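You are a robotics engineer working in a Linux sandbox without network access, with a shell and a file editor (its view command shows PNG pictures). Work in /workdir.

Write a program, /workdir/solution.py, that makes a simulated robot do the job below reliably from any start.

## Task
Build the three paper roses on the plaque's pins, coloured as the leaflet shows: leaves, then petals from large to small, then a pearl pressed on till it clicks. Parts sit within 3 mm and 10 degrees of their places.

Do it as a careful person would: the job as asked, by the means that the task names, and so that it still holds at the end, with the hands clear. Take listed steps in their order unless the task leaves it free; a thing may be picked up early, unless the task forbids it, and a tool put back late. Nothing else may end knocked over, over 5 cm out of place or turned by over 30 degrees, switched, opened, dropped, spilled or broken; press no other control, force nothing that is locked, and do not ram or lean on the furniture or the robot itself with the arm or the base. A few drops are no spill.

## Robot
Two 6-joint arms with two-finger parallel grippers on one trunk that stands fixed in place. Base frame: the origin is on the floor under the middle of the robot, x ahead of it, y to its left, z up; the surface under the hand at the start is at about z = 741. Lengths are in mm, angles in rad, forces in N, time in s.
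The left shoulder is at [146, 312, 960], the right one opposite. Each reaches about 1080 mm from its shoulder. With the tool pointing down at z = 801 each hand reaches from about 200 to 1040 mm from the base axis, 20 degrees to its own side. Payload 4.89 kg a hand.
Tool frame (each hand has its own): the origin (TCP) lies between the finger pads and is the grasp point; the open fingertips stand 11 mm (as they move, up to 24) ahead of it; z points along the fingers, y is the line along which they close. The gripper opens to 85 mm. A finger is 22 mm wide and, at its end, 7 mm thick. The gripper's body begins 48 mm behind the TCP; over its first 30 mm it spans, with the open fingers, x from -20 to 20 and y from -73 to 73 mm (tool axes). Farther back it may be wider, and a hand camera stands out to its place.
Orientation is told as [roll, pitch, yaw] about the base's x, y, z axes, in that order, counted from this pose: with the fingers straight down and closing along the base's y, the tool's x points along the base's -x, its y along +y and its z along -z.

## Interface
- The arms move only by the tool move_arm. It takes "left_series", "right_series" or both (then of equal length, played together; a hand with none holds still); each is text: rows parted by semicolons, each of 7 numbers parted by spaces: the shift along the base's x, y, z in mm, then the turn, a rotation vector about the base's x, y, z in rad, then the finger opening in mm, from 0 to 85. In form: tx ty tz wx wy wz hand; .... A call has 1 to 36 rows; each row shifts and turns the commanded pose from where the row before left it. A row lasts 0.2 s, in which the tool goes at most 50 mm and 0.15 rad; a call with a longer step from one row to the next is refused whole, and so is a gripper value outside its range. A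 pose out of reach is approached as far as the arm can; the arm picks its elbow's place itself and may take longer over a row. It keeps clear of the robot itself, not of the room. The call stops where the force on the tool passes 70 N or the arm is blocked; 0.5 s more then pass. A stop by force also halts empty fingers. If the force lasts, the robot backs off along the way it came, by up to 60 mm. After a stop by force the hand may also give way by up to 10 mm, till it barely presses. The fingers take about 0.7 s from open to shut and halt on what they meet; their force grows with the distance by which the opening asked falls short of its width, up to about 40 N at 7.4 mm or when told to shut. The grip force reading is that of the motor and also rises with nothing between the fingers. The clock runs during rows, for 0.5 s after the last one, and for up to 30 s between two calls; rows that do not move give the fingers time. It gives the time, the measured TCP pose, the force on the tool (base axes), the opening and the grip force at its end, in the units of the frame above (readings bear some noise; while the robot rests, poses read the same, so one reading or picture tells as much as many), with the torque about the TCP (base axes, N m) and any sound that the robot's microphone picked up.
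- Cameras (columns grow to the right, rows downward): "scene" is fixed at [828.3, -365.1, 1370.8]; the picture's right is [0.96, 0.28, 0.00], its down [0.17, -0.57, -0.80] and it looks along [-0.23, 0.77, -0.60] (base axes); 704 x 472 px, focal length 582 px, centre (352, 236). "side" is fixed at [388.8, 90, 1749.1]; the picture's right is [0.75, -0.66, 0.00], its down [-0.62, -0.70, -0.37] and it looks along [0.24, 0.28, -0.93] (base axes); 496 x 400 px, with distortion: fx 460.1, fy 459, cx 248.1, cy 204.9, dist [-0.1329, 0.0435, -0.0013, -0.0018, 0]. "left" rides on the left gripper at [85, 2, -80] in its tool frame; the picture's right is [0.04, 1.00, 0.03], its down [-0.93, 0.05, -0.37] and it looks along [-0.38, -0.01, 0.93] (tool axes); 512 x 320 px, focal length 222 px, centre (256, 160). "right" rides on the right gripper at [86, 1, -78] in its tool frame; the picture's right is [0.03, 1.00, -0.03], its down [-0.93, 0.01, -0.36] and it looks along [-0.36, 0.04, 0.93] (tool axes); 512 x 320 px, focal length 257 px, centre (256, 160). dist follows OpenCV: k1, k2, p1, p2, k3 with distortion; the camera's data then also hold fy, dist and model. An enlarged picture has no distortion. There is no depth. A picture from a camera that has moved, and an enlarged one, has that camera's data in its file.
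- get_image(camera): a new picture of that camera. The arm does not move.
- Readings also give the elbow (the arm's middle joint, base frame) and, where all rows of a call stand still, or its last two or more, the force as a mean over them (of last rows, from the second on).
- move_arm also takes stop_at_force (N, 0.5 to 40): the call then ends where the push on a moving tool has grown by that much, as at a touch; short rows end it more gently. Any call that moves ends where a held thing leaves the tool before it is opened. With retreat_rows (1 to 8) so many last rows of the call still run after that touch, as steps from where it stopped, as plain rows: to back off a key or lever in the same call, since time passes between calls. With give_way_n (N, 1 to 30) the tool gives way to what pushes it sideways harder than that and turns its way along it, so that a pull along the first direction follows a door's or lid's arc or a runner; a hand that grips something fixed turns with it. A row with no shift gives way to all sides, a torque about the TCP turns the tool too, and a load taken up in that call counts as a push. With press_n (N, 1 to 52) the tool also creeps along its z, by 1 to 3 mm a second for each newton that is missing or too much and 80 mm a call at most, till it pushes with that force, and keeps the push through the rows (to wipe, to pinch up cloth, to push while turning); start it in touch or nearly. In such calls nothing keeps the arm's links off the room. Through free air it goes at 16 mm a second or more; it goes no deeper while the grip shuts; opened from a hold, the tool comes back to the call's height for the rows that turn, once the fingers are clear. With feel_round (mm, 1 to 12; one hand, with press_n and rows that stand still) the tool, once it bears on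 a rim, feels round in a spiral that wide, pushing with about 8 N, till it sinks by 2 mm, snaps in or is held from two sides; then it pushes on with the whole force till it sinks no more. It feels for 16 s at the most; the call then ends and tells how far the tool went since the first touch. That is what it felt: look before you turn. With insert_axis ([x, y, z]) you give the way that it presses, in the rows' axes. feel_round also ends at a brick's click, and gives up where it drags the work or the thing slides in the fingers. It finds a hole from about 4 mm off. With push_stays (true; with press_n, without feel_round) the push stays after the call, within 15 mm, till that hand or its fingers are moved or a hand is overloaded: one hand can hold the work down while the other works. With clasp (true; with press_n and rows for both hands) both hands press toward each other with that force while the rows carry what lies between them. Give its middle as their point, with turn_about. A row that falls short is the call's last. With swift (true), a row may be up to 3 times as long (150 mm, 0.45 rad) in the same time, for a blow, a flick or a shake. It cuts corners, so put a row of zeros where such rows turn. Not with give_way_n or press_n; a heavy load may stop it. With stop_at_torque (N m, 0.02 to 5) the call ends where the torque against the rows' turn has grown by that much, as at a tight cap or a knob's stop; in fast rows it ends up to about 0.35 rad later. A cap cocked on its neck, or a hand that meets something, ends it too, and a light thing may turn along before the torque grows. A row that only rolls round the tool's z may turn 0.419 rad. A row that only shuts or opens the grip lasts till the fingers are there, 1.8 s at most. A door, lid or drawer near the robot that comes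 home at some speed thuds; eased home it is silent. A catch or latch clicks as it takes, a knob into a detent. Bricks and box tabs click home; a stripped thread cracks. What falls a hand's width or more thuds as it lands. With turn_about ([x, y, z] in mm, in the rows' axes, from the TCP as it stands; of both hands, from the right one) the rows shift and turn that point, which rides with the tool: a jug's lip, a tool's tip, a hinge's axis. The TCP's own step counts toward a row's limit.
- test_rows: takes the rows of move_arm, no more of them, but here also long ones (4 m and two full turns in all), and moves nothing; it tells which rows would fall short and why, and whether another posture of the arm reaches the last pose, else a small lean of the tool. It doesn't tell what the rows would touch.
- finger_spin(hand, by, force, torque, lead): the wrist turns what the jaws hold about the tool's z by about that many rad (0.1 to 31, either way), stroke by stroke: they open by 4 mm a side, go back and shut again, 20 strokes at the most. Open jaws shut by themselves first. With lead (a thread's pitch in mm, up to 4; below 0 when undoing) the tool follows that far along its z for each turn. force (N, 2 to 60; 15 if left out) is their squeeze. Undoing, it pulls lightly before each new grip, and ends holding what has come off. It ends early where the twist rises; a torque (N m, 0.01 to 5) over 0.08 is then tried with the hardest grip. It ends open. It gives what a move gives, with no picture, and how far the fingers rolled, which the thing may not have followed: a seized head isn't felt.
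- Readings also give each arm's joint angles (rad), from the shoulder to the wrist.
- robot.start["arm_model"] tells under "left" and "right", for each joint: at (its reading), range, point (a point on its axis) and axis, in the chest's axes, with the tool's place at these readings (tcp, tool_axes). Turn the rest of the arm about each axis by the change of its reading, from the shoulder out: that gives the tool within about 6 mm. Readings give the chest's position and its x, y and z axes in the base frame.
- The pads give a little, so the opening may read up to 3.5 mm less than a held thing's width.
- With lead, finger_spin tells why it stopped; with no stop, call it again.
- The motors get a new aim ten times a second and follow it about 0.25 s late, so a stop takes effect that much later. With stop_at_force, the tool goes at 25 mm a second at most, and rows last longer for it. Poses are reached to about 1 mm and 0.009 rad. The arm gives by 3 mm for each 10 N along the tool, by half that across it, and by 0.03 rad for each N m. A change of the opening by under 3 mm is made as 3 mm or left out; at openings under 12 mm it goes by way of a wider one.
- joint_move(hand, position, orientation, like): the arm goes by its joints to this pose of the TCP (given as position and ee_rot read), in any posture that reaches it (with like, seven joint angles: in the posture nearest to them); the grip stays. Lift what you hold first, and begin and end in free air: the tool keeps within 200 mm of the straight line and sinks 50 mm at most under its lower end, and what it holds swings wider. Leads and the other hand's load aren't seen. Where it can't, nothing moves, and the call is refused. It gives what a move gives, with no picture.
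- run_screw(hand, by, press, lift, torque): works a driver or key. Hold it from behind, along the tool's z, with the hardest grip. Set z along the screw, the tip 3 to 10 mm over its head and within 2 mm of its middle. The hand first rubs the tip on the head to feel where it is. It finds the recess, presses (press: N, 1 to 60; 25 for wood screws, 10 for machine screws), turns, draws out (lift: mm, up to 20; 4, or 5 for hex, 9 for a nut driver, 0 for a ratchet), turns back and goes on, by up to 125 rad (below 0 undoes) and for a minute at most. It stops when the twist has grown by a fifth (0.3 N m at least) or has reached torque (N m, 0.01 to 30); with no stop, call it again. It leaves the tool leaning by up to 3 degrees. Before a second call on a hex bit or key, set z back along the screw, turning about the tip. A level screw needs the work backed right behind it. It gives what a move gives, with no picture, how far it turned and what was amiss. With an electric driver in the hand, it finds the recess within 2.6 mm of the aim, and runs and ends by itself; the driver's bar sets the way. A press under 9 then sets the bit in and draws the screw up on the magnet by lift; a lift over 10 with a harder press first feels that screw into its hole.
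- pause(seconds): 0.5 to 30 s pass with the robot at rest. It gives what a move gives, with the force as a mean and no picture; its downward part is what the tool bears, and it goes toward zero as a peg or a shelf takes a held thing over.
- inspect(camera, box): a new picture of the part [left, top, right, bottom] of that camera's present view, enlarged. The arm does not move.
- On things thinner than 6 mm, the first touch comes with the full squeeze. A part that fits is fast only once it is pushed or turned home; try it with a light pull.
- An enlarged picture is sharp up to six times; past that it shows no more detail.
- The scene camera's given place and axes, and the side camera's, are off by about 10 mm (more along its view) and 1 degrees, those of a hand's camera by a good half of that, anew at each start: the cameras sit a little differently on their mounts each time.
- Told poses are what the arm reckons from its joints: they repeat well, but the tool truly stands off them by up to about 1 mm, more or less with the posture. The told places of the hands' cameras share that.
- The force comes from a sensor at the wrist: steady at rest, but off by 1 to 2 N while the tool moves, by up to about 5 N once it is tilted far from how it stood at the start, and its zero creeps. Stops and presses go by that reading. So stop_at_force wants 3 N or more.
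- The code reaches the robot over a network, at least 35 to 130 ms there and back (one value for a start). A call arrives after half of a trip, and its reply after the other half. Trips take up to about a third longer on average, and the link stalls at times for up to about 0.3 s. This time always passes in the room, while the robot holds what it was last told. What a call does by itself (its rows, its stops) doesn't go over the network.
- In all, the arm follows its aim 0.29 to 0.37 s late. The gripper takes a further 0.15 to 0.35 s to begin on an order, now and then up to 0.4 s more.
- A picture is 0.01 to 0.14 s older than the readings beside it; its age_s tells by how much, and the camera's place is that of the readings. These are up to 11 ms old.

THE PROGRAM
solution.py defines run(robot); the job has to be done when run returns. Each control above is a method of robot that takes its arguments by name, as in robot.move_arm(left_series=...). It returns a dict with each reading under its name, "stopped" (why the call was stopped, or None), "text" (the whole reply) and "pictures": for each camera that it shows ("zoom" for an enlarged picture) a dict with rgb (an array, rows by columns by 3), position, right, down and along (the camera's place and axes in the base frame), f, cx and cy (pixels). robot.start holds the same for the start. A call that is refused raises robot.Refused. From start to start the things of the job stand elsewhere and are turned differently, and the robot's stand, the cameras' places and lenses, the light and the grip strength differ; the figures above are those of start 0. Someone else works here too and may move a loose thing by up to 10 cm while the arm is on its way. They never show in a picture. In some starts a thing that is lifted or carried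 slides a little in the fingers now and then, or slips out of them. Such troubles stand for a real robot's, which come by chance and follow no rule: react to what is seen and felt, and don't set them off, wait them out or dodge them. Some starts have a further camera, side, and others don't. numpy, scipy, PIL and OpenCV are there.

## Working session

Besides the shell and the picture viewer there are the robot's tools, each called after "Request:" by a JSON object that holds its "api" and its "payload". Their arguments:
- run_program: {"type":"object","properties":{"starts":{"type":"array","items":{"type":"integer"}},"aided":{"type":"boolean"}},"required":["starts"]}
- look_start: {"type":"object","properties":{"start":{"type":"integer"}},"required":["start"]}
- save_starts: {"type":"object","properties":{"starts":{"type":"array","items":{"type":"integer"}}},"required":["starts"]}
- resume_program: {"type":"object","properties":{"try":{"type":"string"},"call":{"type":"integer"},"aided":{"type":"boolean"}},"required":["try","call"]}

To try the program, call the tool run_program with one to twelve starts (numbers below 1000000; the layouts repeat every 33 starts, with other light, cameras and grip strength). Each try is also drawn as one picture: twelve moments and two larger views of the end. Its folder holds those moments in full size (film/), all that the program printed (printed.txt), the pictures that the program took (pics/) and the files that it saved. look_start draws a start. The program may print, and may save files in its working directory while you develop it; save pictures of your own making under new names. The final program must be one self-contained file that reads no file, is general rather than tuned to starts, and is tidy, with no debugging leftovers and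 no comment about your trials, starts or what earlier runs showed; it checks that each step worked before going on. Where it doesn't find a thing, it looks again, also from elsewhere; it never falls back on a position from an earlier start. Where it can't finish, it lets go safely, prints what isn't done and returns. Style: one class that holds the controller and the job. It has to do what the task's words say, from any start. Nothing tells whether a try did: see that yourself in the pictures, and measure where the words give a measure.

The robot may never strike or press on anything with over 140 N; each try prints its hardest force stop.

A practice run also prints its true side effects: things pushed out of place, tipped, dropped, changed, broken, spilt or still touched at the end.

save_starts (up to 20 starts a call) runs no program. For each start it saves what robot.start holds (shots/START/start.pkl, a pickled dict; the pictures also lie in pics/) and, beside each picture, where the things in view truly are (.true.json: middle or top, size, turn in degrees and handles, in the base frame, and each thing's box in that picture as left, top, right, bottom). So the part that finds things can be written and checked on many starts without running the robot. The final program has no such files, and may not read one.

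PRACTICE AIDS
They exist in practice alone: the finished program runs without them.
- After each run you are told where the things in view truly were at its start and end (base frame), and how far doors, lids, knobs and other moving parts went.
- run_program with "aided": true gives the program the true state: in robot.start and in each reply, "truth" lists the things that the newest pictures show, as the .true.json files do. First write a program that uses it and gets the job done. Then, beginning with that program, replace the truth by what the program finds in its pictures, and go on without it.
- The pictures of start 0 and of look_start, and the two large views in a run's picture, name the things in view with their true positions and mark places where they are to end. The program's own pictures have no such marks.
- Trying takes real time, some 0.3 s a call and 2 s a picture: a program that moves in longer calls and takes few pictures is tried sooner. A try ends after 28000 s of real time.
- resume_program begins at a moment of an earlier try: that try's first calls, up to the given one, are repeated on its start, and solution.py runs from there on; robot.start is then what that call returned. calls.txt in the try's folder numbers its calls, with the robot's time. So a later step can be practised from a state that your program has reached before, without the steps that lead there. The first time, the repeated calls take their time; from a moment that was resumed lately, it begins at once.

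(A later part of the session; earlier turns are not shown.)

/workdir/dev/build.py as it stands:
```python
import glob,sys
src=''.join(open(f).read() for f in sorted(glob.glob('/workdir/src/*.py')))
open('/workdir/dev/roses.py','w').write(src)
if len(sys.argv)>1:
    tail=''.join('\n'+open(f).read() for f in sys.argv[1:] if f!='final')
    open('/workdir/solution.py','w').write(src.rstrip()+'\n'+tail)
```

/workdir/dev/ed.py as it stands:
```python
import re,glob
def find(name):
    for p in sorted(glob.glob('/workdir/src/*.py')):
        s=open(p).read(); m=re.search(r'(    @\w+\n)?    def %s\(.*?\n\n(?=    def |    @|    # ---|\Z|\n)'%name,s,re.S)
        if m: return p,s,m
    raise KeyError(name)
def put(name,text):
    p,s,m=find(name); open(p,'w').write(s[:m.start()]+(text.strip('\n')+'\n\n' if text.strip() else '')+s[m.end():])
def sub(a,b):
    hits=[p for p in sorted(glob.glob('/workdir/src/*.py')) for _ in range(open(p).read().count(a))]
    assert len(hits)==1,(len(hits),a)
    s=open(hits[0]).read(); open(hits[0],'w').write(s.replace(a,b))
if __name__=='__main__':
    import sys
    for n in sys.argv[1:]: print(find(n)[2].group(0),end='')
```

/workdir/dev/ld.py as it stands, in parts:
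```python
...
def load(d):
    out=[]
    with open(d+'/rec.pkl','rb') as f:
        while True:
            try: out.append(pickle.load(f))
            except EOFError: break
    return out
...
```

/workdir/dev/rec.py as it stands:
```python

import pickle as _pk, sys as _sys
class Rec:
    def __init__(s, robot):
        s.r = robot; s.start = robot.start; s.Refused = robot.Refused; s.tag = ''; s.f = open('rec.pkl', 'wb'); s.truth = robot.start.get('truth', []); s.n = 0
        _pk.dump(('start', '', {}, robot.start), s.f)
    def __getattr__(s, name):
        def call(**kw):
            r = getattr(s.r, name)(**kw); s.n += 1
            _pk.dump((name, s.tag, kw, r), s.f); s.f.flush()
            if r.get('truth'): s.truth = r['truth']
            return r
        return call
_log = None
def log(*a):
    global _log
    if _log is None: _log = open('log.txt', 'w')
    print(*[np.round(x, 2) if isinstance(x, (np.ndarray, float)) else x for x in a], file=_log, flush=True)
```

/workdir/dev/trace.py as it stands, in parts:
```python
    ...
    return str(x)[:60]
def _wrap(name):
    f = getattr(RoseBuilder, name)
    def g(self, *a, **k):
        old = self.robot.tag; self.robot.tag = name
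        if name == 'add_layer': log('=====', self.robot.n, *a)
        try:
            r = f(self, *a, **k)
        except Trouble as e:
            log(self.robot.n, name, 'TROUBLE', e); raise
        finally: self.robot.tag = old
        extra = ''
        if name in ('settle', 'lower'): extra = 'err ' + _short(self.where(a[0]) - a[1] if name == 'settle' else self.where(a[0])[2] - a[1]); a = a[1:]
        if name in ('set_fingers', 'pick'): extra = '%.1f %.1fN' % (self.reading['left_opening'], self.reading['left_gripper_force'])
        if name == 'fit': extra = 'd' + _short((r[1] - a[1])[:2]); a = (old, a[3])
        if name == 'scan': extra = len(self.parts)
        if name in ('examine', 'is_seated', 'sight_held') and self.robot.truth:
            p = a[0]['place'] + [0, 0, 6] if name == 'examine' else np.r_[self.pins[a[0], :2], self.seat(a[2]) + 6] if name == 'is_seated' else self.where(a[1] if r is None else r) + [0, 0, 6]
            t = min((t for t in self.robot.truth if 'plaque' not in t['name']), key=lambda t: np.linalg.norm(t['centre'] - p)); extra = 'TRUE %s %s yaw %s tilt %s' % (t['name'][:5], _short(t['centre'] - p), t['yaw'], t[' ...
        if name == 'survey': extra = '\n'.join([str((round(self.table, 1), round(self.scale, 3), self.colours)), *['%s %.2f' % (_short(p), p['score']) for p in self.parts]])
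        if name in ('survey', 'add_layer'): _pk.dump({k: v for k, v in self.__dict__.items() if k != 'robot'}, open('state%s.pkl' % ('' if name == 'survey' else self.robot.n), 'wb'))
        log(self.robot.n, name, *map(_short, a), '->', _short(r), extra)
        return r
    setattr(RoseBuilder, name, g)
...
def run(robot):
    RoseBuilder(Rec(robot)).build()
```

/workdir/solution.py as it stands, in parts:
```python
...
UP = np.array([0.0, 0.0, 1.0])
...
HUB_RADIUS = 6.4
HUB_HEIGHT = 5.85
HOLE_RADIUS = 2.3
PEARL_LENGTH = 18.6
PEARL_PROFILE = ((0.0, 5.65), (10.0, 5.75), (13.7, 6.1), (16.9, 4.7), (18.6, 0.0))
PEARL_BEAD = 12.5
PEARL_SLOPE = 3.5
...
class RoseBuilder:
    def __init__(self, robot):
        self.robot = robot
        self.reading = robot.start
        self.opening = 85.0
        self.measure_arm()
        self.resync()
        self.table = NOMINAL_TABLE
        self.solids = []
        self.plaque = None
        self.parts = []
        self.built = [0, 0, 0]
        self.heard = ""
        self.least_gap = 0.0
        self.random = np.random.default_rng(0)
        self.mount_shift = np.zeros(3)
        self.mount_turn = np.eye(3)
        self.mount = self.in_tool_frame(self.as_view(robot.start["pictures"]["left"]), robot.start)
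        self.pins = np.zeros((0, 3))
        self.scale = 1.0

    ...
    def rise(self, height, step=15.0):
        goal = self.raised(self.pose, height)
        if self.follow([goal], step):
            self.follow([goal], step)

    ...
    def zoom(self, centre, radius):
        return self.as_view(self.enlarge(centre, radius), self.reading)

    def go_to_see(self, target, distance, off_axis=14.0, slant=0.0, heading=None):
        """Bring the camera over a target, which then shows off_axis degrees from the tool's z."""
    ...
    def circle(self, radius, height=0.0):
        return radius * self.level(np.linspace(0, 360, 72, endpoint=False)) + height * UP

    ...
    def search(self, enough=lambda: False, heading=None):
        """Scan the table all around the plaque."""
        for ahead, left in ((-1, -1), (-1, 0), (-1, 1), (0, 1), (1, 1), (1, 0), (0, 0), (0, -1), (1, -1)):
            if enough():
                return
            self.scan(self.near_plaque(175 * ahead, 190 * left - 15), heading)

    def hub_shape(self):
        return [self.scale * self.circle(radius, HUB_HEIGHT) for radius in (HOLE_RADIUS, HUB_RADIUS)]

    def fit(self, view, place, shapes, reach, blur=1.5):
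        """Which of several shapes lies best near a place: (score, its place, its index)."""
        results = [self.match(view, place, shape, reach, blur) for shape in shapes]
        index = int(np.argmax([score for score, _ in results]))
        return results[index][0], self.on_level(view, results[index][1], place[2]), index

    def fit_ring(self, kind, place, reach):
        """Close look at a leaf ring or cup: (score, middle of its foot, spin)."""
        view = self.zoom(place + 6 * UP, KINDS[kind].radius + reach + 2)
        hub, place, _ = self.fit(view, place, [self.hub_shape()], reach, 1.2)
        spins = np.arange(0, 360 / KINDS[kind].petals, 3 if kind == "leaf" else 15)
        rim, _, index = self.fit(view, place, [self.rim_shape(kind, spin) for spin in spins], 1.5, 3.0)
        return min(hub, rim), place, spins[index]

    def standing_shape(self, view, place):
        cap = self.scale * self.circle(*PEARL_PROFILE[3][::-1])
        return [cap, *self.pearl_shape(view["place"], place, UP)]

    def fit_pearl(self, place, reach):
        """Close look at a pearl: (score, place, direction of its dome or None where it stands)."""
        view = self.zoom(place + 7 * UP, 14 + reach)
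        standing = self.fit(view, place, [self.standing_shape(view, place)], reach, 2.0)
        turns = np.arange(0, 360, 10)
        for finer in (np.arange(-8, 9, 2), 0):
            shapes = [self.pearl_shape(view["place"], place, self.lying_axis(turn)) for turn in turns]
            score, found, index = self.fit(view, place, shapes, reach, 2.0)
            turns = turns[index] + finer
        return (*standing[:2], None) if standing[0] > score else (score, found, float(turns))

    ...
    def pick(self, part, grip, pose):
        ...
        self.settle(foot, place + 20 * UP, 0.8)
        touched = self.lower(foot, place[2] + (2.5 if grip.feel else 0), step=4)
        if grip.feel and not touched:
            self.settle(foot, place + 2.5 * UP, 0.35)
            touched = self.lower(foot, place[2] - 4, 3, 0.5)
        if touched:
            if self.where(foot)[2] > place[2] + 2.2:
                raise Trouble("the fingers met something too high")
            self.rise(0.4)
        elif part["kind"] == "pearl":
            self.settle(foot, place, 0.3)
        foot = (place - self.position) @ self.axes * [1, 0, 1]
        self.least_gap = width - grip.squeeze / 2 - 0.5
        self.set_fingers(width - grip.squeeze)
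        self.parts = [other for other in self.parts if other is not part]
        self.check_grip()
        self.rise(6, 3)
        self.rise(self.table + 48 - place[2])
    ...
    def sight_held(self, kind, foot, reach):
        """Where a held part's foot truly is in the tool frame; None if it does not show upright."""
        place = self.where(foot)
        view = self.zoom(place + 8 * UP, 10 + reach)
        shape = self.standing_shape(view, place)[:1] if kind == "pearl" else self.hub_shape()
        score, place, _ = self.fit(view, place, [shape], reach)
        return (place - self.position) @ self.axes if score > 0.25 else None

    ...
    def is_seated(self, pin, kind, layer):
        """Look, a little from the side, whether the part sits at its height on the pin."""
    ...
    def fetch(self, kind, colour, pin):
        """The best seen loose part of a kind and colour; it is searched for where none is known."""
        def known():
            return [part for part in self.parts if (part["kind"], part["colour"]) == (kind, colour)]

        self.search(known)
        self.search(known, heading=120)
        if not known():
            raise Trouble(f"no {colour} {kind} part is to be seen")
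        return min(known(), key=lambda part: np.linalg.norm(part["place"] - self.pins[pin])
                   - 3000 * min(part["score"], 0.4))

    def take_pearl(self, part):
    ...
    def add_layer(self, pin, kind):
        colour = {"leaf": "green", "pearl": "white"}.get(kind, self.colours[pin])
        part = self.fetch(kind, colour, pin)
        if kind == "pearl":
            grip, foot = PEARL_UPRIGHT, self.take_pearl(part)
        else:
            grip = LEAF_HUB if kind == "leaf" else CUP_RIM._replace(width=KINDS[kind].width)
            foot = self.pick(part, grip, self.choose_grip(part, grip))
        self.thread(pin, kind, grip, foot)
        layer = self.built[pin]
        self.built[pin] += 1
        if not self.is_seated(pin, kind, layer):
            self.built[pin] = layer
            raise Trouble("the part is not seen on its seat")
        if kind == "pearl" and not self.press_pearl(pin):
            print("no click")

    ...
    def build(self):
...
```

```bash
cd /workdir && python3 - <<'E'
import sys; sys.path.insert(0,'dev')
from ed import *
sub('(16.9, 4.7), (18.6, 0.0))','(16.9, 4.7), (18.6, 0.0))\nPEARL_CAP = (5.0, 16.9)')
put('standing_shape','''
    def fit_disc(self, view, kind, place, reach):
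        """Fit the round top of an upright part, a hub or a pearl's cap: (score, middle of its foot)."""
        discs = [PEARL_CAP] if kind == "pearl" else [(HOLE_RADIUS, HUB_HEIGHT), (HUB_RADIUS, HUB_HEIGHT)]
        shapes = [[self.scale * self.circle(size * radius, height) for radius, height in discs]
                  for size in (0.96, 0.98, 1, 1.02, 1.04)]
        return self.fit(view, place, shapes, reach)[:2]
''')
put('hub_shape','')
sub('''hub, place, _ = self.fit(view, place, [self.hub_shape()], reach, 1.2)''','''hub, place = self.fit_disc(view, kind, place, reach)''')
sub('''standing = self.fit(view, place, [self.standing_shape(view, place)], reach, 2.0)''','''standing = self.fit_disc(view, "pearl", place, reach)''')
sub('''return (*standing[:2], None) if''','''return (*standing, None) if''')
sub('''        shape = self.standing_shape(view, place)[:1] if kind == "pearl" else self.hub_shape()
        score, place, _ = self.fit(view, place, [shape], reach)
''','''        score, place = self.fit_disc(view, kind, place, reach)
''')
put('is_seated','''
    def seat_error(self, pin, kind, layer):
        """Look from the side how far the topmost part on a pin lies above this layer's seat."""
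        seat = np.array([*self.pins[pin, :2], self.seat(layer)])
        self.go_to_see(seat + 10 * UP, 210, off_axis=12, slant=30)
        view = self.zoom(seat + 12 * UP, 22)
        score, error = max((self.fit_disc(view, kind, seat + error * UP, 1.0)[0], error)
                           for error in np.arange(-6, self.pins[pin, 2] - seat[2], 1.5))
        return error if score > 0.3 else None
''')
sub('''        if not self.is_seated(pin, kind, layer):''','''        error = self.seat_error(pin, kind, layer)
        if error is None or abs(error) > 3.1:''')
sub('''        return min(known(), key=lambda part: np.linalg.norm(part["place"] - self.pins[pin])
                   - 3000 * min(part["score"], 0.4))
''','''        part = min(known(), key=cost)
        self.tried.append(part["place"])
        return part
''')
sub('''        self.search(known)
''','''        def cost(part):
            failures = sum(np.linalg.norm(part["place"] - place) < 15 for place in self.tried)
            return np.linalg.norm(part["place"] - self.pins[pin]) + 300 * failures - 3000 * min(part["score"], 0.4)

        self.search(known)
''')
sub('''        self.parts = []
        self.built''','''        self.parts = []
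        self.tried = []
        self.built''')
sub('''            self.rise(0.4)
        elif part["kind"] == "pearl":''','''            if part["kind"] != "leaf":
                self.rise(0.4)
        elif part["kind"] == "pearl":''')
E
sed -i 's/is_seated/seat_error/g' dev/trace.py
python3 - <<'E'
s=open('/workdir/dev/trace.py').read()
s=s.replace("""        if name == 'fit': extra""","""        if name == 'fit' and old == 'seat_error':
            _sc.append('%d' % (100 * r[0])); return r
        if name == 'fit': extra""")
s=s.replace("def _wrap(name):","_sc = []\ndef _wrap(name):")
s=s.replace("        if name == 'survey': extra","        if name == 'seat_error': extra += ' | ' + ' '.join(_sc); _sc.clear()\n        if name == 'survey': extra")
open('/workdir/dev/trace.py','w').write(s)
E
cat > dev/resume.py <<'E'
"""usage: resume.py statefile [tail files...]: solution.py that skips the survey"""
import sys,pickle,base64,subprocess,zlib
st=pickle.load(open(sys.argv[1],'rb'))
for k in ('reading','mount','heard'): st.pop(k,None)
open('/tmp/_st.py','w').write('''
import base64 as _b, zlib as _z
def _survey(self):
    self.__dict__.update(_pk.loads(_z.decompress(_b.b64decode(%r))))
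RoseBuilder.survey = _survey
_init = RoseBuilder.__init__
def _i(self, robot):
    robot.start = {**_pk.loads(_z.decompress(_b.b64decode(%r))), **robot.pause(seconds=0.5), 'pictures': robot.get_image(camera='left')['pictures']}
    _init(self, robot)
RoseBuilder.__init__ = _i
'''%(base64.b64encode(zlib.compress(pickle.dumps(st))), base64.b64encode(zlib.compress(pickle.dumps({k:v for k,v in pickle.load(open(sys.argv[1].rsplit('/',1)[0]+'/rec.pkl','rb'))[3].items() if k not in('pictures','truth')})))))
subprocess.run(['python3','/workdir/dev/build.py','/workdir/dev/rec.py','/workdir/dev/trace.py','/tmp/_st.py',*sys.argv[2:]])
E
python3 dev/resume.py runs/020_start0/state403.pkl; sed -n 400,406p runs/020_start0/calls.txt | cut -c1-120
```

```text
400 496.1 s move_arm
401 497.3 s move_arm
402 498.7 s move_arm
403 498.7 s inspect
404 500.8 s move_arm
405 500.8 s inspect
406 503.3 s move_arm
```

Request:
{"api": "resume_program", "payload": {"try": "020_start0", "call": 403, "aided": true}}

```text
start 0: the program ran to its end; ended at 789 s after 216 calls; force stops 0; side effects: none; picture: runs/021_start0/film.png
truly, at the start (base frame, mm): leaf ring middle [742.0, 541.0, 745.0], turned -4.0 degrees; leaf ring middle [421.0, 318.0, 745.0], turned 115.0 degrees; leaf ring middle [472.0, 464.0, 745.0], turned -81.0 degrees; large petal cup middle [641.0, 151.0, 747.0], turned 131.0 degrees; large petal cup middle [663.0, 538.0, 747.0], turned -162.0 degrees; large petal cup middle [573.0, 506.0, 747.0], turned 75.0 degrees; medium petal cup middle [413.0, 521.0, 747.0], turned -20.0 degrees; medium petal cup middle [461.0, 230.0, 747.0], turned -3.0 degrees; medium petal cup middle [705.0, 432.0, 747.0], turned -75.0 degrees; small petal cup middle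 [729.0, 379.0, 747.0], turned -115.0 degrees; small petal cup middle [707.0, 264.0, 747.0], turned -88.0 degrees; small petal cup middle [826.0, 499.0, 747.0], turned 107.0 degrees; pearl stud middle [777.0, 85.0, 747.0], turned -103.0 degrees; pearl stud middle [743.0, 111.0, 747.0], turned 57.0 degrees; pearl stud middle [474.0, 368.0, 747.0], turned 61.0 degrees; short shop wall middle [590.0, -26.0, 788.0], turned -82.0 degrees
truly, at the end (base frame, mm): leaf ring middle [578.0, 239.0, 757.0], turned -111.0 degrees; leaf ring middle [581.0, 384.0, 757.0], turned 113.0 degrees; leaf ring middle [579.0, 312.0, 757.0], turned -82.0 degrees; large petal cup middle [581.0, 384.0, 764.0], turned 131.0 degrees; large petal cup middle [579.0, 312.0, 764.0], turned -166.0 degrees; large petal cup middle [577.0, 239.0, 764.0], turned 66.0 degrees; medium petal cup middle [581.0, 384.0, 770.0], turned -21.0 degrees; medium petal cup middle [579.0, 312.0, 770.0], turned 12.0 degrees; medium petal cup middle [578.0, 239.0, 770.0], turned -80.0 degrees; small petal cup middle [581.0, 384.0, 776.0], turned -113.0 degrees; small petal cup middle [579.0, 312.0, 776.0], turned -82.0 degrees; small petal cup middle [578.0, 239.0, 776.0], turned 104.0 degrees; pearl stud middle [578.0, 239.0, 785.0], turned -98.0 degrees; pearl stud middle [579.0, 312.0, 785.0], turned 61.0 degrees; pearl stud middle [581.0, 384.0, 785.0], turned 64.0 degrees; door plaque middle [570.0, 312.0, 762.0], turned -91.0 degrees
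built [5, 5, 5]
```

```bash
cd /workdir && grep -vE " settle |fit examine" runs/021_start0/log.txt | cut -c1-190
```

```text
===== 2 0 pearl
4 examine {pearl white [473.4 368.5 740.4] 242.00} -> None TRUE pearl [0.6 -0.5 0.6] yaw 61.0 tilt 88
4 choose_grip {pearl white [473.4 368.5 740.4] 242.00} G13/12 arr arr -> [466.3 355.1 763.2 62.0 55.0] 
6 examine {pearl white [473.1 368.6 740.4] 240.00} -> None TRUE pearl [0.9 -0.6 0.6] yaw 61.0 tilt 88
7 set_fingers 24.63 -> 25.10 25.1 0.0N
9 lower 742.93 -> False err -0.07
14 lower 736.43 3 0.50 -> True err 3.94
16 set_fingers 8.03 -> 12.40 12.4 17.0N
18 pick {pearl white [473.1 368.6 740.4] 240.00} G13/12 [466.3 355.1 763.2 62.0 55.0] -> [-9.8 -0.0 25.6] 12.4 17.7N
20 lower 742.93 -> False err -0.95
21 lower 736.43 3 0.50 -> True err 4.35
23 set_fingers 24.63 -> 24.30 24.3 0.0N
24 put_down pearl G13/12 [-4.8 0.0 22.1] -31.50 range(-20, 420, 10) -> {pearl None [432.4 244.2 740.4] } 
26 examine {pearl white [431.7 244.6 740.4] None} -> None TRUE pearl [0.3 -0.6 3.6] yaw 61.0 tilt 0
26 choose_grip {pearl white [431.7 244.6 740.4] None} G13/10 -> [428.3 238.7 771.7 60.0 30.0] 
28 examine {pearl white [431.8 244.1 740.4] None} -> None TRUE pearl [0.2 -0.1 3.6] yaw 61.0 tilt 0
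29 set_fingers 22.63 -> 24.30 24.3 0.1N
31 lower 740.43 -> False err -0.29
33 set_fingers 7.03 -> 12.40 12.4 18.9N
35 pick {pearl white [431.8 244.1 740.4] None} G13/10 [428.3 238.7 771.7 60.0 30.0] -> [-9.8 -0.0 30.1] 12.4 23.6N
37 fit sight_pin 2.50 -> (0.49 [580.6 384.6 782.8] 0) d[-0.5 -0.0]
37 sight_pin 0 -> None 
39 fit sight_held 8 -> (0.67 [580.2 385.4 790.6] 2) d[-0.2 0.4]
39 sight_held pearl [-9.8 -0.0 30.1] 8 -> [-9.6 -0.4 30.2] TRUE pearl [0.8 -0.4 4.4] yaw 61.0 tilt 0
50 lower 776.83 -> False err 0.25
51 lower 775.41 4 3 -> False err 1.28
52 set_fingers 20.63 -> 21.30 21.3 0.0N
53 thread 0 pearl G13/10 [-9.8 -0.0 30.1] -> None 
55 seat_error 0 pearl 4 -> 1.50 TRUE small [0.4 0.4 -4.9] yaw -113.0 tilt 0 | 24 25 26 17 37 72 72 45 16 16
56 set_fingers 0 -> 0.00 0.0 30.0N
59 lower 790.55 -> True err 4.45
65    !!  ['heard: snap'] [-1.8, 0.0, 16.7] 0.0
66 press_pearl 0 -> True 
66 add_layer 0 pearl -> None 
===== 66 1 pearl
68 examine {pearl white [742.3 112.0 740.4] 238.00} -> None TRUE pearl [0.7 -1.0 0.6] yaw 57.0 tilt 88
68 choose_grip TROUBLE no room for the hand
68 choose_grip {pearl white [742.3 112.0 740.4] 238.00} G13/15 arr arr -> [740.7 109.1 766.0 60.0 10.0] 
70 examine {pearl white [742.4 111.6 740.4] 238.00} -> None TRUE pearl [0.6 -0.6 0.6] yaw 57.0 tilt 88
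71 set_fingers 27.63 -> 25.90 25.9 0.0N
73 lower 742.93 -> False err -0.08
74 lower 736.43 3 0.50 -> True err 3.72
76 set_fingers 8.03 -> 12.40 12.4 17.4N
78 pick {pearl white [742.4 111.6 740.4] 238.00} G13/15 [740.7 109.1 766.0 60.0 10.0] -> [-1.2 0.0 25.4] 12.4 17.7N
80 lower 742.93 -> False err -0.27
81 lower 736.43 3 0.50 -> True err 3.93
83 set_fingers 27.63 -> 27.30 27.3 0.0N
84 put_down pearl G13/15 [-1.2 0.0 25.4] 10.00 arr arr -> {pearl None [440.6 264.2 740.4] } 
86 examine {pearl white [443.5 264.8 740.4] 256.00} -> None TRUE pearl [-0.5 -0.8 0.6] yaw -6.0 tilt 86
86 choose_grip {pearl white [443.5 264.8 740.4] 256.00} G13/12 arr arr -> [440.1 251.3 763.9 76.0 52.0] 
88 examine {pearl white [443.1 264.5 740.4] 256.00} -> None TRUE pearl [-0.1 -0.5 0.6] yaw -6.0 tilt 86
89 set_fingers 24.63 -> 24.30 24.3 0.0N
91 lower 742.93 -> False err 0.48
100 lower 736.43 3 0.50 -> True err 3.88
102 set_fingers 8.03 -> 12.40 12.4 18.5N
104 pick {pearl white [443.1 264.5 740.4] 256.00} G13/12 [440.1 251.3 763.9 76.0 52.0] -> [-9.6 -0.0 25.6] 12.4 18.1N
106 lower 742.93 -> False err 0.17
107 lower 736.43 3 0.50 -> True err 4.27
109 set_fingers 24.63 -> 25.10 25.1 0.1N
110 put_down pearl G13/12 [-4.8 0.0 21.8] -34.50 range(-20, 420, 10) -> {pearl None [435.9 243.1 740.4] } 
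112 examine {pearl white [435.5 243.8 740.4] None} -> None TRUE pearl [0.5 -0.8 3.6] yaw 58.0 tilt 0
112 choose_grip {pearl white [435.5 243.8 740.4] None} G13/10 -> [432.1 237.9 771.7 60.0 30.0] 
114 examine {pearl white [435.3 243.4 740.4] None} -> None TRUE pearl [0.7 -0.4 3.6] yaw 58.0 tilt 0
115 set_fingers 22.63 -> 21.90 21.9 0.1N
117 lower 740.43 -> False err -0.43
127 set_fingers 7.03 -> 12.40 12.4 20.0N
129 pick {pearl white [435.3 243.4 740.4] None} G13/10 [432.1 237.9 771.7 60.0 30.0] -> [-9.7 -0.0 30.4] 12.4 19.8N
131 fit sight_pin 2.50 -> (0.48 [578.7 311.8 782.8] 0) d[-0.1 -0.5]
131 sight_pin 1 -> None 
133 fit sight_held 8 -> (0.61 [578.0 311.5 790.5] 2) d[-0.3 -0.0]
133 sight_held pearl [-9.7 -0.0 30.4] 8 -> [-9.9 -0.2 30.3] TRUE pearl [0.0 -0.5 3.5] yaw 58.0 tilt 0
135 lower 776.83 -> False err 0.11
136 lower 775.41 4 3 -> True err 1.33
137 set_fingers 20.63 -> 21.30 21.3 0.2N
138 thread 1 pearl G13/10 [-9.7 -0.0 30.4] -> None 
140 seat_error 1 pearl 4 -> 3.00 TRUE small [0.3 0.2 -4.9] yaw -82.0 tilt 0 | 12 24 24 24 24 46 65 63 17 15
141 set_fingers 0 -> 0.00 0.0 29.7N
143 lower 790.55 -> True err 4.35
151    !!  ['heard: snap'] [-1.6, -0.5, 20.9] 0.0
152 press_pearl 1 -> True 
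152 add_layer 1 pearl -> None 
===== 152 2 pearl
154 examine {pearl white [777.4 85.7 740.4] 76.00} -> None TRUE pearl [-0.4 -0.7 0.6] yaw -103.0 tilt 88
154 choose_grip {pearl white [777.4 85.7 740.4] 76.00} G13/12 arr arr -> [780.0 96.0 765.3 256.0 44.0] 
156 examine {pearl white [777.0 85.8 740.4] 78.00} -> None TRUE pearl [-0.0 -0.8 0.6] yaw -103.0 tilt 88
157 set_fingers 24.63 -> 25.90 25.9 0.1N
159 lower 742.93 -> False err 0.19
160 lower 736.43 3 0.50 -> True err 3.69
162 set_fingers 8.03 -> 12.40 12.4 16.8N
164 pick {pearl white [777.0 85.8 740.4] 78.00} G13/12 [780.0 96.0 765.3 256.0 44.0] -> [-9.4 0.0 25.2] 12.4 18.4N
166 lower 742.93 -> False err -0.09
167 lower 736.43 3 0.50 -> True err 4.31
169 set_fingers 24.63 -> 24.30 24.3 0.1N
170 put_down pearl G13/12 [-5.2 0.0 20.8] -42.50 range(-20, 420, 10) -> {pearl None [440.0 264.2 740.4] } 
172 examine {pearl white [440.8 263.7 740.4] None} -> None TRUE pearl [0.2 0.3 3.6] yaw -95.0 tilt 0
172 choose_grip {pearl white [440.8 263.7 740.4] None} G13/10 -> [437.4 257.8 771.7 60.0 30.0] 
174 examine {pearl white [440.5 264.0 740.4] None} -> None TRUE pearl [0.5 -0.0 3.6] yaw -95.0 tilt 0
175 set_fingers 22.63 -> 24.30 24.3 0.0N
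179 lower 740.43 -> False err -0.60
184 set_fingers 7.03 -> 12.40 12.4 19.0N
186 pick {pearl white [440.5 264.0 740.4] None} G13/10 [437.4 257.8 771.7 60.0 30.0] -> [-9.3 -0.0 30.2] 12.4 19.1N
188 fit sight_pin 2.50 -> (0.46 [577.5 239.6 782.8] 0) d[0.0 -0.3]
188 sight_pin 2 -> None 
190 fit sight_held 8 -> (0.59 [577.0 239.9 790.1] 2) d[-0.7 -0.3]
190 sight_held pearl [-9.3 -0.0 30.2] 8 -> [-9.8 -0.5 29.9] TRUE pearl [1.0 0.1 3.9] yaw -95.0 tilt 1
201 lower 776.83 -> False err 1.29
202 lower 775.41 4 3 -> True err 1.61
203 set_fingers 20.63 -> 21.30 21.3 0.1N
204 thread 2 pearl G13/10 [-9.3 -0.0 30.2] -> None 
206 seat_error 2 pearl 4 -> 1.50 TRUE small [0.5 -0.6 -4.9] yaw 104.0 tilt 0 | 21 23 24 22 23 71 71 67 13 14
207 set_fingers 0 -> 0.00 0.0 29.8N
209 lower 790.55 -> True err 4.25
214    !!  ['heard: snap'] [-1.3, 1.1, 15.8] 0.0
215 press_pearl 2 -> True 
215 add_layer 2 pearl -> None 
```

```bash
cd /workdir && python3 dev/build.py dev/rec.py dev/trace.py
```

```text
(no output)
```

Request:
{"api": "run_program", "payload": {"starts": [1,2,3,4,5,6], "aided": true}}

```text
start 1: the program ran to its end; ended at 666 s after 458 calls; force stops 0; side effects: none; picture: runs/022_start1/film.png
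truly, at the start (base frame, mm): leaf ring middle [877.0, -17.0, 746.0], turned -114.0 degrees; leaf ring middle [646.0, 48.0, 746.0], turned 96.0 degrees; leaf ring middle [678.0, 459.0, 746.0], turned 152.0 degrees; large petal cup middle [808.0, 275.0, 748.0], turned 62.0 degrees; large petal cup middle [540.0, 288.0, 748.0], turned -36.0 degrees; large petal cup middle [751.0, -16.0, 748.0], turned 111.0 degrees; medium petal cup middle [547.0, -14.0, 748.0], turned -56.0 degrees; medium petal cup middle [599.0, 236.0, 748.0], turned 41.0 degrees; medium petal cup middle [552.0, 150.0, 748.0], turned 81.0 degrees; small petal cup middle [867.0, 154.0, 748.0], turned 166.0 degrees; small petal cup middle [854.0, 368.0, 748.0], turned 115.0 degrees; small petal cup middle [485.0, 194.0, 748.0], turned -147.0 degrees; pearl stud middle [813.0, 157.0, 748.0], turned 28.0 degrees; pearl stud middle [897.0, 254.0, 748.0], turned 48.0 degrees; pearl stud middle [845.0, 77.0, 748.0], turned 105.0 degrees; street lamp middle [563.0, -161.0, 791.0], turned -124.0 degrees
truly, at the end (base frame, mm): leaf ring middle [714.0, 233.0, 758.0], turned -114.0 degrees; leaf ring middle [724.0, 305.0, 758.0], turned 94.0 degrees; leaf ring middle [691.0, 483.0, 746.0], turned 152.0 degrees; large petal cup middle [723.0, 305.0, 765.0], turned 52.0 degrees; large petal cup middle [714.0, 233.0, 765.0], turned -16.0 degrees; large petal cup middle [751.0, -16.0, 748.0], turned 111.0 degrees; medium petal cup middle [723.0, 305.0, 771.0], turned -58.0 degrees; medium petal cup middle [714.0, 233.0, 771.0], turned 39.0 degrees; medium petal cup middle [552.0, 150.0, 748.0], turned 81.0 degrees; small petal cup middle [723.0, 305.0, 777.0], turned 167.0 degrees; small petal cup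 middle [714.0, 233.0, 777.0], turned 111.0 degrees; small petal cup middle [485.0, 194.0, 748.0], turned -147.0 degrees; pearl stud middle [723.0, 305.0, 786.0], turned 63.0 degrees; pearl stud middle [714.0, 233.0, 786.0], turned 50.0 degrees; pearl stud middle [845.0, 77.0, 748.0], turned 105.0 degrees; door plaque middle [704.0, 234.0, 763.0], turned -98.0 degrees
rose 1, leaf: the part is not in the fingers
rose 3, leaf: the part is not in the fingers
rose 3, leaf: the part is not in the fingers
rose 3, leaf: the part is not in the fingers
rose 3, leaf: the part is not in the fingers
rose 1, small: the small part is not where it was seen
built [5, 5, 0]

start 2: the program ran to its end; ended at 806 s after 566 calls; force stops 0; side effects: none; picture: runs/022_start2/film.png
truly, at the start (base frame, mm): leaf ring middle [521.0, 94.0, 754.0], turned -95.0 degrees; leaf ring middle [819.0, 589.0, 754.0], turned 52.0 degrees; leaf ring middle [789.0, 175.0, 754.0], turned -93.0 degrees; large petal cup middle [778.0, 418.0, 755.0], turned -143.0 degrees; large petal cup middle [804.0, 42.0, 755.0], turned 75.0 degrees; large petal cup middle [519.0, 444.0, 755.0], turned 53.0 degrees; medium petal cup middle [793.0, 240.0, 755.0], turned -126.0 degrees; medium petal cup middle [537.0, 277.0, 755.0], turned -50.0 degrees; medium petal cup middle [454.0, 419.0, 755.0], turned -58.0 degrees; small petal cup middle [547.0, 212.0, 755.0], turned -86.0 degrees; small petal cup middle [909.0, 461.0, 755.0], turned -64.0 degrees; small petal cup middle [553.0, 371.0, 755.0], turned 67.0 degrees; pearl stud middle [611.0, 112.0, 755.0], turned 22.0 degrees; pearl stud middle [900.0, 393.0, 755.0], turned -29.0 degrees; pearl stud middle [683.0, 106.0, 755.0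], turned -53.0 degrees; short shop wall middle [720.0, -53.0, 791.0], turned -92.0 degrees
truly, at the end (base frame, mm): leaf ring middle [691.0, 249.0, 765.0], turned -97.0 degrees; leaf ring middle [689.0, 396.0, 765.0], turned 50.0 degrees; leaf ring middle [689.0, 323.0, 765.0], turned -90.0 degrees; large petal cup middle [689.0, 396.0, 772.0], turned -153.0 degrees; large petal cup middle [690.0, 322.0, 772.0], turned 67.0 degrees; large petal cup middle [691.0, 249.0, 772.0], turned 55.0 degrees; medium petal cup middle [689.0, 396.0, 779.0], turned -123.0 degrees; medium petal cup middle [690.0, 323.0, 779.0], turned -47.0 degrees; medium petal cup middle [691.0, 249.0, 779.0], turned -56.0 degrees; small petal cup middle [688.0, 396.0, 785.0], turned -84.0 degrees; small petal cup middle [690.0, 323.0, 785.0], turned -68.0 degrees; small petal cup middle [691.0, 249.0, 785.0], turned 61.0 degrees; pearl stud middle [691.0, 249.0, 794.0], turned 70.0 degrees; pearl stud middle [688.0, 396.0, 794.0], turned 152.0 degrees; pearl stud middle [689.0, 322.0, 794.0], turned -70.0 degrees; door plaque middle [680.0, 322.0, 770.0], turned -89.0 degrees
rose 3, leaf: the leaf part is not where it was seen
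rose 1, pearl: no room for the hand
built [5, 5, 5]

start 3: the program ran to its end; ended at 773 s after 541 calls; force stops 0; side effects: petals purple broken; picture: runs/022_start3/film.png
truly, at the start (base frame, mm): leaf ring middle [405.0, 283.0, 739.0], turned -43.0 degrees; leaf ring middle [584.0, 549.0, 739.0], turned -93.0 degrees; leaf ring middle [359.0, 439.0, 739.0], turned -136.0 degrees; large petal cup middle [787.0, 300.0, 740.0], turned 92.0 degrees; large petal cup middle [443.0, 398.0, 740.0], turned -44.0 degrees; large petal cup middle [708.0, 299.0, 740.0], turned -144.0 degrees; medium petal cup middle [671.0, 534.0, 740.0], turned -166.0 degrees; medium petal cup middle [718.0, 468.0, 740.0], turned 140.0 degrees; medium petal cup middle [617.0, 34.0, 740.0], turned -100.0 degrees; small petal cup middle [511.0, 463.0, 741.0], turned -26.0 degrees; small petal cup middle [725.0, 186.0, 741.0], turned -10.0 degrees; small petal cup middle [397.0, 169.0, 741.0], turned 37.0 degrees; pearl stud middle [532.0, 66.0, 740.0], turned 158.0 degrees; pearl stud middle [791.0, 168.0, 740.0], turned 147.0 degrees; pearl stud middle [709.0, 62.0, 740.0], turned 18.0 degrees; short shop wall middle [610.0, -55.0, 776.0], turned -93.0 degrees
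truly, at the end (base frame, mm): leaf ring middle [574.0, 313.0, 751.0], turned -43.0 degrees; leaf ring middle [573.0, 389.0, 751.0], turned -92.0 degrees; leaf ring middle [575.0, 238.0, 751.0], turned -134.0 degrees; large petal cup middle [572.0, 388.0, 758.0], turned 102.0 degrees; large petal cup middle [574.0, 313.0, 758.0], turned -47.0 degrees; large petal cup middle [575.0, 237.0, 758.0], turned -138.0 degrees; medium petal cup middle [573.0, 388.0, 764.0], turned -170.0 degrees; medium petal cup middle [574.0, 313.0, 764.0], turned 135.0 degrees; medium petal cup middle [575.0, 238.0, 764.0], turned -47.0 degrees; small petal cup middle [572.0, 388.0, 770.0], turned -18.0 degrees; small petal cup middle [574.0, 313.0, 770.0], turned -13.0 degrees; small petal cup middle [575.0, 238.0, 770.0], turned 22.0 degrees; pearl stud middle [574.0, 313.0, 780.0], turned -129.0 degrees; pearl stud middle [572.0, 388.0, 780.0], turned 45.0 degrees; pearl stud middle [575.0, 237.0, 780.0], turned 78.0 degrees; door plaque middle [564.0, 313.0, 756.0], turned -89.0 degrees
built [5, 5, 5]

start 4: the program ran to its end; ended at 968 s after 656 calls; force stops 0; side effects: none; picture: runs/022_start4/film.png
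truly, at the start (base frame, mm): leaf ring middle [834.0, 371.0, 737.0], turned 165.0 degrees; leaf ring middle [725.0, 544.0, 737.0], turned 46.0 degrees; leaf ring middle [976.0, 368.0, 737.0], turned -83.0 degrees; large petal cup middle [608.0, 217.0, 738.0], turned -160.0 degrees; large petal cup middle [940.0, 245.0, 738.0], turned 16.0 degrees; large petal cup middle [840.0, 228.0, 738.0], turned -98.0 degrees; medium petal cup middle [897.0, 425.0, 739.0], turned -113.0 degrees; medium petal cup middle [899.0, 332.0, 739.0], turned 134.0 degrees; medium petal cup middle [593.0, 467.0, 739.0], turned 65.0 degrees; small petal cup middle [713.0, 155.0, 739.0], turned 76.0 degrees; small petal cup middle [661.0, 340.0, 739.0], turned 71.0 degrees; small petal cup middle [785.0, 90.0, 739.0], turned -129.0 degrees; pearl stud middle [903.0, 479.0, 738.0], turned -88.0 degrees; pearl stud middle [841.0, 498.0, 738.0], turned -84.0 degrees; pearl stud middle [640.0, 70.0, 738.0], turned 103.0 degrees; street lamp middle [623.0, -47.0, 781.0], turned -133.0 degrees
truly, at the end (base frame, mm): leaf ring middle [752.0, 239.0, 748.0], turned 166.0 degrees; leaf ring middle [759.0, 379.0, 748.0], turned 45.0 degrees; leaf ring middle [755.0, 309.0, 748.0], turned -89.0 degrees; large petal cup middle [760.0, 379.0, 755.0], turned -158.0 degrees; large petal cup middle [756.0, 309.0, 755.0], turned 16.0 degrees; large petal cup middle [751.0, 238.0, 755.0], turned -68.0 degrees; medium petal cup middle [760.0, 380.0, 761.0], turned -118.0 degrees; medium petal cup middle [756.0, 309.0, 761.0], turned 132.0 degrees; medium petal cup middle [752.0, 238.0, 761.0], turned 61.0 degrees; small petal cup middle [760.0, 380.0, 767.0], turned 80.0 degrees; small petal cup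 middle [756.0, 309.0, 767.0], turned 67.0 degrees; small petal cup middle [752.0, 239.0, 767.0], turned -133.0 degrees; pearl stud middle [756.0, 309.0, 775.0], turned 61.0 degrees; pearl stud middle [759.0, 379.0, 775.0], turned 56.0 degrees; pearl stud middle [752.0, 239.0, 775.0], turned 106.0 degrees; door plaque middle [746.0, 310.0, 753.0], turned -93.0 degrees
rose 1, leaf: the part is not in the fingers
rose 1, leaf: the part is not in the fingers
rose 3, leaf: the part is not in the fingers
built [5, 5, 5]

start 5: the program ran to its end; ended at 671 s after 495 calls; force stops 0; side effects: none; picture: runs/022_start5/film.png
truly, at the start (base frame, mm): leaf ring middle [595.0, 186.0, 741.0], turned 101.0 degrees; leaf ring middle [899.0, 326.0, 741.0], turned -48.0 degrees; leaf ring middle [909.0, -74.0, 741.0], turned -138.0 degrees; large petal cup middle [616.0, 287.0, 742.0], turned 160.0 degrees; large petal cup middle [758.0, -72.0, 742.0], turned 109.0 degrees; large petal cup middle [802.0, 351.0, 742.0], turned 112.0 degrees; medium petal cup middle [723.0, 376.0, 743.0], turned 125.0 degrees; medium petal cup middle [578.0, 47.0, 743.0], turned -40.0 degrees; medium petal cup middle [671.0, 344.0, 743.0], turned 77.0 degrees; small petal cup middle [852.0, -84.0, 743.0], turned -180.0 degrees; small petal cup middle [869.0, 235.0, 743.0], turned 33.0 degrees; small petal cup middle [822.0, 116.0, 743.0], turned -80.0 degrees; pearl stud middle [823.0, -36.0, 743.0], turned -60.0 degrees; pearl stud middle [690.0, -6.0, 743.0], turned 132.0 degrees; pearl stud middle [652.0, 118.0, 743.0], turned 74.0 degrees; short shop wall middle [736.0, -201.0, 779.0], turned -130.0 degrees
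truly, at the end (base frame, mm): leaf ring middle [607.0, 211.0, 741.0], turned 103.0 degrees; leaf ring middle [756.0, 225.0, 752.0], turned -48.0 degrees; leaf ring middle [742.0, 153.0, 752.0], turned -137.0 degrees; large petal cup middle [755.0, 224.0, 759.0], turned 159.0 degrees; large petal cup middle [742.0, 153.0, 759.0], turned 110.0 degrees; large petal cup middle [802.0, 351.0, 742.0], turned 112.0 degrees; medium petal cup middle [756.0, 224.0, 765.0], turned 128.0 degrees; medium petal cup middle [743.0, 153.0, 765.0], turned -44.0 degrees; medium petal cup middle [671.0, 344.0, 743.0], turned 77.0 degrees; small petal cup middle [756.0, 224.0, 771.0], turned -177.0 degrees; small petal cup middle [743.0, 153.0, 771.0], turned 35.0 degrees; small petal cup middle [822.0, 116.0, 743.0], turned -80.0 degrees; pearl stud middle [823.0, -36.0, 743.0], turned -60.0 degrees; pearl stud middle [742.0, 153.0, 780.0], turned 95.0 degrees; pearl stud middle [756.0, 224.0, 780.0], turned 70.0 degrees; door plaque middle [733.0, 155.0, 757.0], turned -101.0 degrees
rose 1, leaf: the part is not in the fingers
rose 3, leaf: the part is not in the fingers
rose 3, leaf: the part is not in the fingers
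rose 3, leaf: the part is not in the fingers
rose 3, leaf: the part is not in the fingers
built [5, 5, 0]

start 6: the program ran to its end; ended at 309 s after 215 calls; force stops 0; side effects: none; picture: runs/022_start6/film.png
truly, at the start (base frame, mm): leaf ring middle [783.0, 446.0, 754.0], turned 4.0 degrees; leaf ring middle [881.0, 523.0, 754.0], turned 140.0 degrees; leaf ring middle [586.0, 519.0, 754.0], turned 43.0 degrees; large petal cup middle [809.0, 270.0, 756.0], turned 87.0 degrees; large petal cup middle [824.0, 205.0, 756.0], turned 117.0 degrees; large petal cup middle [844.0, 9.0, 756.0], turned 145.0 degrees; medium petal cup middle [968.0, 413.0, 756.0], turned 33.0 degrees; medium petal cup middle [484.0, 74.0, 756.0], turned 147.0 degrees; medium petal cup middle [555.0, 196.0, 756.0], turned -37.0 degrees; small petal cup middle [714.0, 34.0, 756.0], turned -20.0 degrees; small petal cup middle [890.0, 361.0, 756.0], turned -38.0 degrees; small petal cup middle [786.0, 76.0, 756.0], turned -113.0 degrees; pearl stud middle [858.0, 164.0, 756.0], turned -60.0 degrees; pearl stud middle [778.0, 529.0, 756.0], turned -21.0 degrees; pearl stud middle [926.0, 309.0, 756.0], turned 18.0 degrees; street lamp middle [624.0, -105.0, 799.0], turned -140.0 degrees
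truly, at the end (base frame, mm): leaf ring middle [819.0, 361.0, 754.0], turned 5.0 degrees; leaf ring middle [881.0, 524.0, 754.0], turned 141.0 degrees; leaf ring middle [586.0, 519.0, 754.0], turned 43.0 degrees; large petal cup middle [809.0, 270.0, 756.0], turned 87.0 degrees; large petal cup middle [824.0, 205.0, 756.0], turned 117.0 degrees; large petal cup middle [844.0, 9.0, 756.0], turned 145.0 degrees; medium petal cup middle [968.0, 413.0, 756.0], turned 33.0 degrees; medium petal cup middle [484.0, 74.0, 756.0], turned 147.0 degrees; medium petal cup middle [555.0, 196.0, 756.0], turned -37.0 degrees; small petal cup middle [714.0, 34.0, 756.0], turned -20.0 degrees; small petal cup middle [890.0, 361.0, 756.0], turned -38.0 degrees; small petal cup middle [786.0, 76.0, 756.0], turned -113.0 degrees; pearl stud middle [858.0, 164.0, 756.0], turned -60.0 degrees; pearl stud middle [778.0, 529.0, 756.0], turned -21.0 degrees; pearl stud middle [926.0, 309.0, 756.0], turned 18.0 degrees; door plaque middle [701.0, 275.0, 771.0], turned -94.0 degrees
rose 1, leaf: the leaf part is not where it was seen
rose 1, leaf: the fingers met something too high
rose 1, leaf: the fingers met something too high
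rose 1, leaf: the fingers met something too high
rose 2, leaf: the fingers met something too high
rose 2, leaf: the fingers met something too high
rose 2, leaf: the fingers met something too high
rose 2, leaf: the fingers met something too high
rose 3, leaf: the fingers met something too high
rose 3, leaf: the fingers met something too high
rose 3, leaf: the fingers met something too high
rose 3, leaf: the fingers met something too high
built [0, 0, 0]
```

```bash
cd /workdir; ls runs/022_start1 | head -30; du -sh runs/022_start1
```

```text
calls.txt
film
film.png
log.txt
pics
printed.txt
rec.pkl
solution.py
state.pkl
state121.pkl
state144.pkl
state221.pkl
state247.pkl
state274.pkl
state293.pkl
state318.pkl
state341.pkl
state403.pkl
state457.pkl
99M	runs/022_start1
```

```bash
cd /workdir && grep -B12 -A3 "crack" runs/022_start3/log.txt | cut -c1-150; grep -h "survey" runs/022_start*/log.txt; sed -n 30,52p runs/022_start6/log.txt | cut -c1-150; python3 - <<'E'
import json,glob
for s in range(1,7):
    for f in glob.glob(f'/workdir/shots/{s}/pics/*.true.json'):
        T=json.load(open(f)); T=T if isinstance(T,list) else T.get('things',T)
        p=[t for t in T if 'leaf r' in t['name']]
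        if p: print(s,p[0]['foot_top_z'],p[0]['size']); break
E
```

```text
252 set_fingers 46.52 -> 46.90 46.9 0.0N
253 thread 1 medium G37/10 [-9.6 -0.0 25.9] -> None 
255 seat_error 1 medium 2 -> 0.00 TRUE mediu [-0.2 0.2 0.7] yaw 135.0 tilt 0 | 15 14 14 56 63 62 45 17 16 17 10 12 12 10 7 0 4 6
255 add_layer 1 medium -> None 
===== 255 2 medium
255 choose_grip {medium purple [615.7 32.2 733.6] } G37/10 -> [608.4 33.4 759.7 -10.0 35.0] 
257 fit examine 10.00 -> (0.89 [616.4 33.5 733.6] 4) d[0.7 1.3]
257 fit examine 1.50 -> (0.74 [616.3 33.5 733.6] 3) d[-0.0 -0.0]
257 examine {medium purple [616.4 33.5 733.6] 45.00} -> None TRUE mediu [0.6 0.5 0.4] yaw -100.0 tilt 0
258 set_fingers 48.52 -> 50.20 50.2 0.0N
259 settle [616.4 33.5 753.6] 0.80 -> None err [0.5 -0.1 -0.0]
260 lower 733.62 -> False err -0.01
261    !!  ['heard: crack'] [-1.9, -2.6, 0.5] 35.6
261 set_fingers 32.52 -> 35.60 35.6 12.8N
263 pick {medium purple [616.4 33.5 733.6] 45.00} G37/10 [608.4 33.4 759.7 -10.0 35.0] -> [-9.4 -0.0 25.3] 35.6 13.5N
265 fit sight_pin 2.50 -> (0.41 [575.4 237.4 777.7] 0) d[0.2 -0.1]
76 survey -> None (np.float64(741.5), np.float64(1.001), ['pink', 'yellow', 'purple'])
76 survey -> None (np.float64(749.0), np.float64(1.018), ['pink', 'yellow', 'purple'])
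76 survey -> None (np.float64(733.6), np.float64(1.041), ['pink', 'yellow', 'purple'])
76 survey -> None (np.float64(734.3), np.float64(0.967), ['pink', 'yellow', 'purple'])
76 survey -> None (np.float64(737.0), np.float64(0.991), ['pink', 'yellow', 'purple'])
76 survey -> None (np.float64(748.0), np.float64(1.033), ['pink', 'yellow', 'purple'])
78 fit examine 10.00 -> (0.05 [790.0 445.4 748.0] 0) d[6.1 -0.1]
78 fit examine 1.50 -> (0.02 [788.5 446.1 748.0] 3) d[-1.5 0.6]
78 examine TROUBLE the leaf part is not where it was seen
78 pick TROUBLE the leaf part is not where it was seen
78 add_layer TROUBLE the leaf part is not where it was seen
79 set_fingers 74.76 -> 75.60 75.6 0.1N
82 scan [784.2 450.8 793.0] -> None 14
===== 82 0 leaf
82 choose_grip {leaf green [819.2 361.9 748.0] } G13/4 -> [819.2 354.3 775.8 90.0 40.0] 
84 fit examine 10.00 -> (0.79 [818.9 361.4 748.0] 4) d[-0.3 -0.5]
84 fit examine 1.50 -> (0.61 [819.1 361.5 748.0] 1) d[0.2 0.1]
84 examine {leaf green [818.9 361.4 748.0] 3.00} -> None TRUE leaf  [0.1 -0.4 0.0] yaw 5.0 tilt 0
85 set_fingers 17.23 -> 16.70 16.7 0.0N
86 settle [818.9 361.4 768.0] 0.80 -> None err [-0.1 -0.0 -0.2]
87 lower 750.49 -> False err 0.28
87 settle [818.9 361.4 750.5] 0.35 -> None err [0.0 -0.1 0.3]
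88 lower 743.99 3 0.50 -> True err 6.58
88 pick TROUBLE the fingers met something too high
88 add_layer TROUBLE the fingers met something too high
89 set_fingers 25.23 -> 24.70 24.7 0.1N
92 scan [818.9 366.5 763.1] -> None 14
===== 92 0 leaf
92 choose_grip {leaf green [585.2 519.7 748.0] } G13/4 -> [581.4 513.1 775.8 60.0 40.0] 
1 [742.0, 751.0] [54.0, 52.0, 9.0]
2 [749.0, 758.0] [55.0, 53.0, 9.0]
3 [734.0, 744.0] [56.0, 54.0, 10.0]
4 [732.0, 741.0] [53.0, 50.0, 9.0]
5 [736.0, 746.0] [54.0, 51.0, 9.0]
6 [750.0, 759.0] [56.0, 53.0, 9.0]
```

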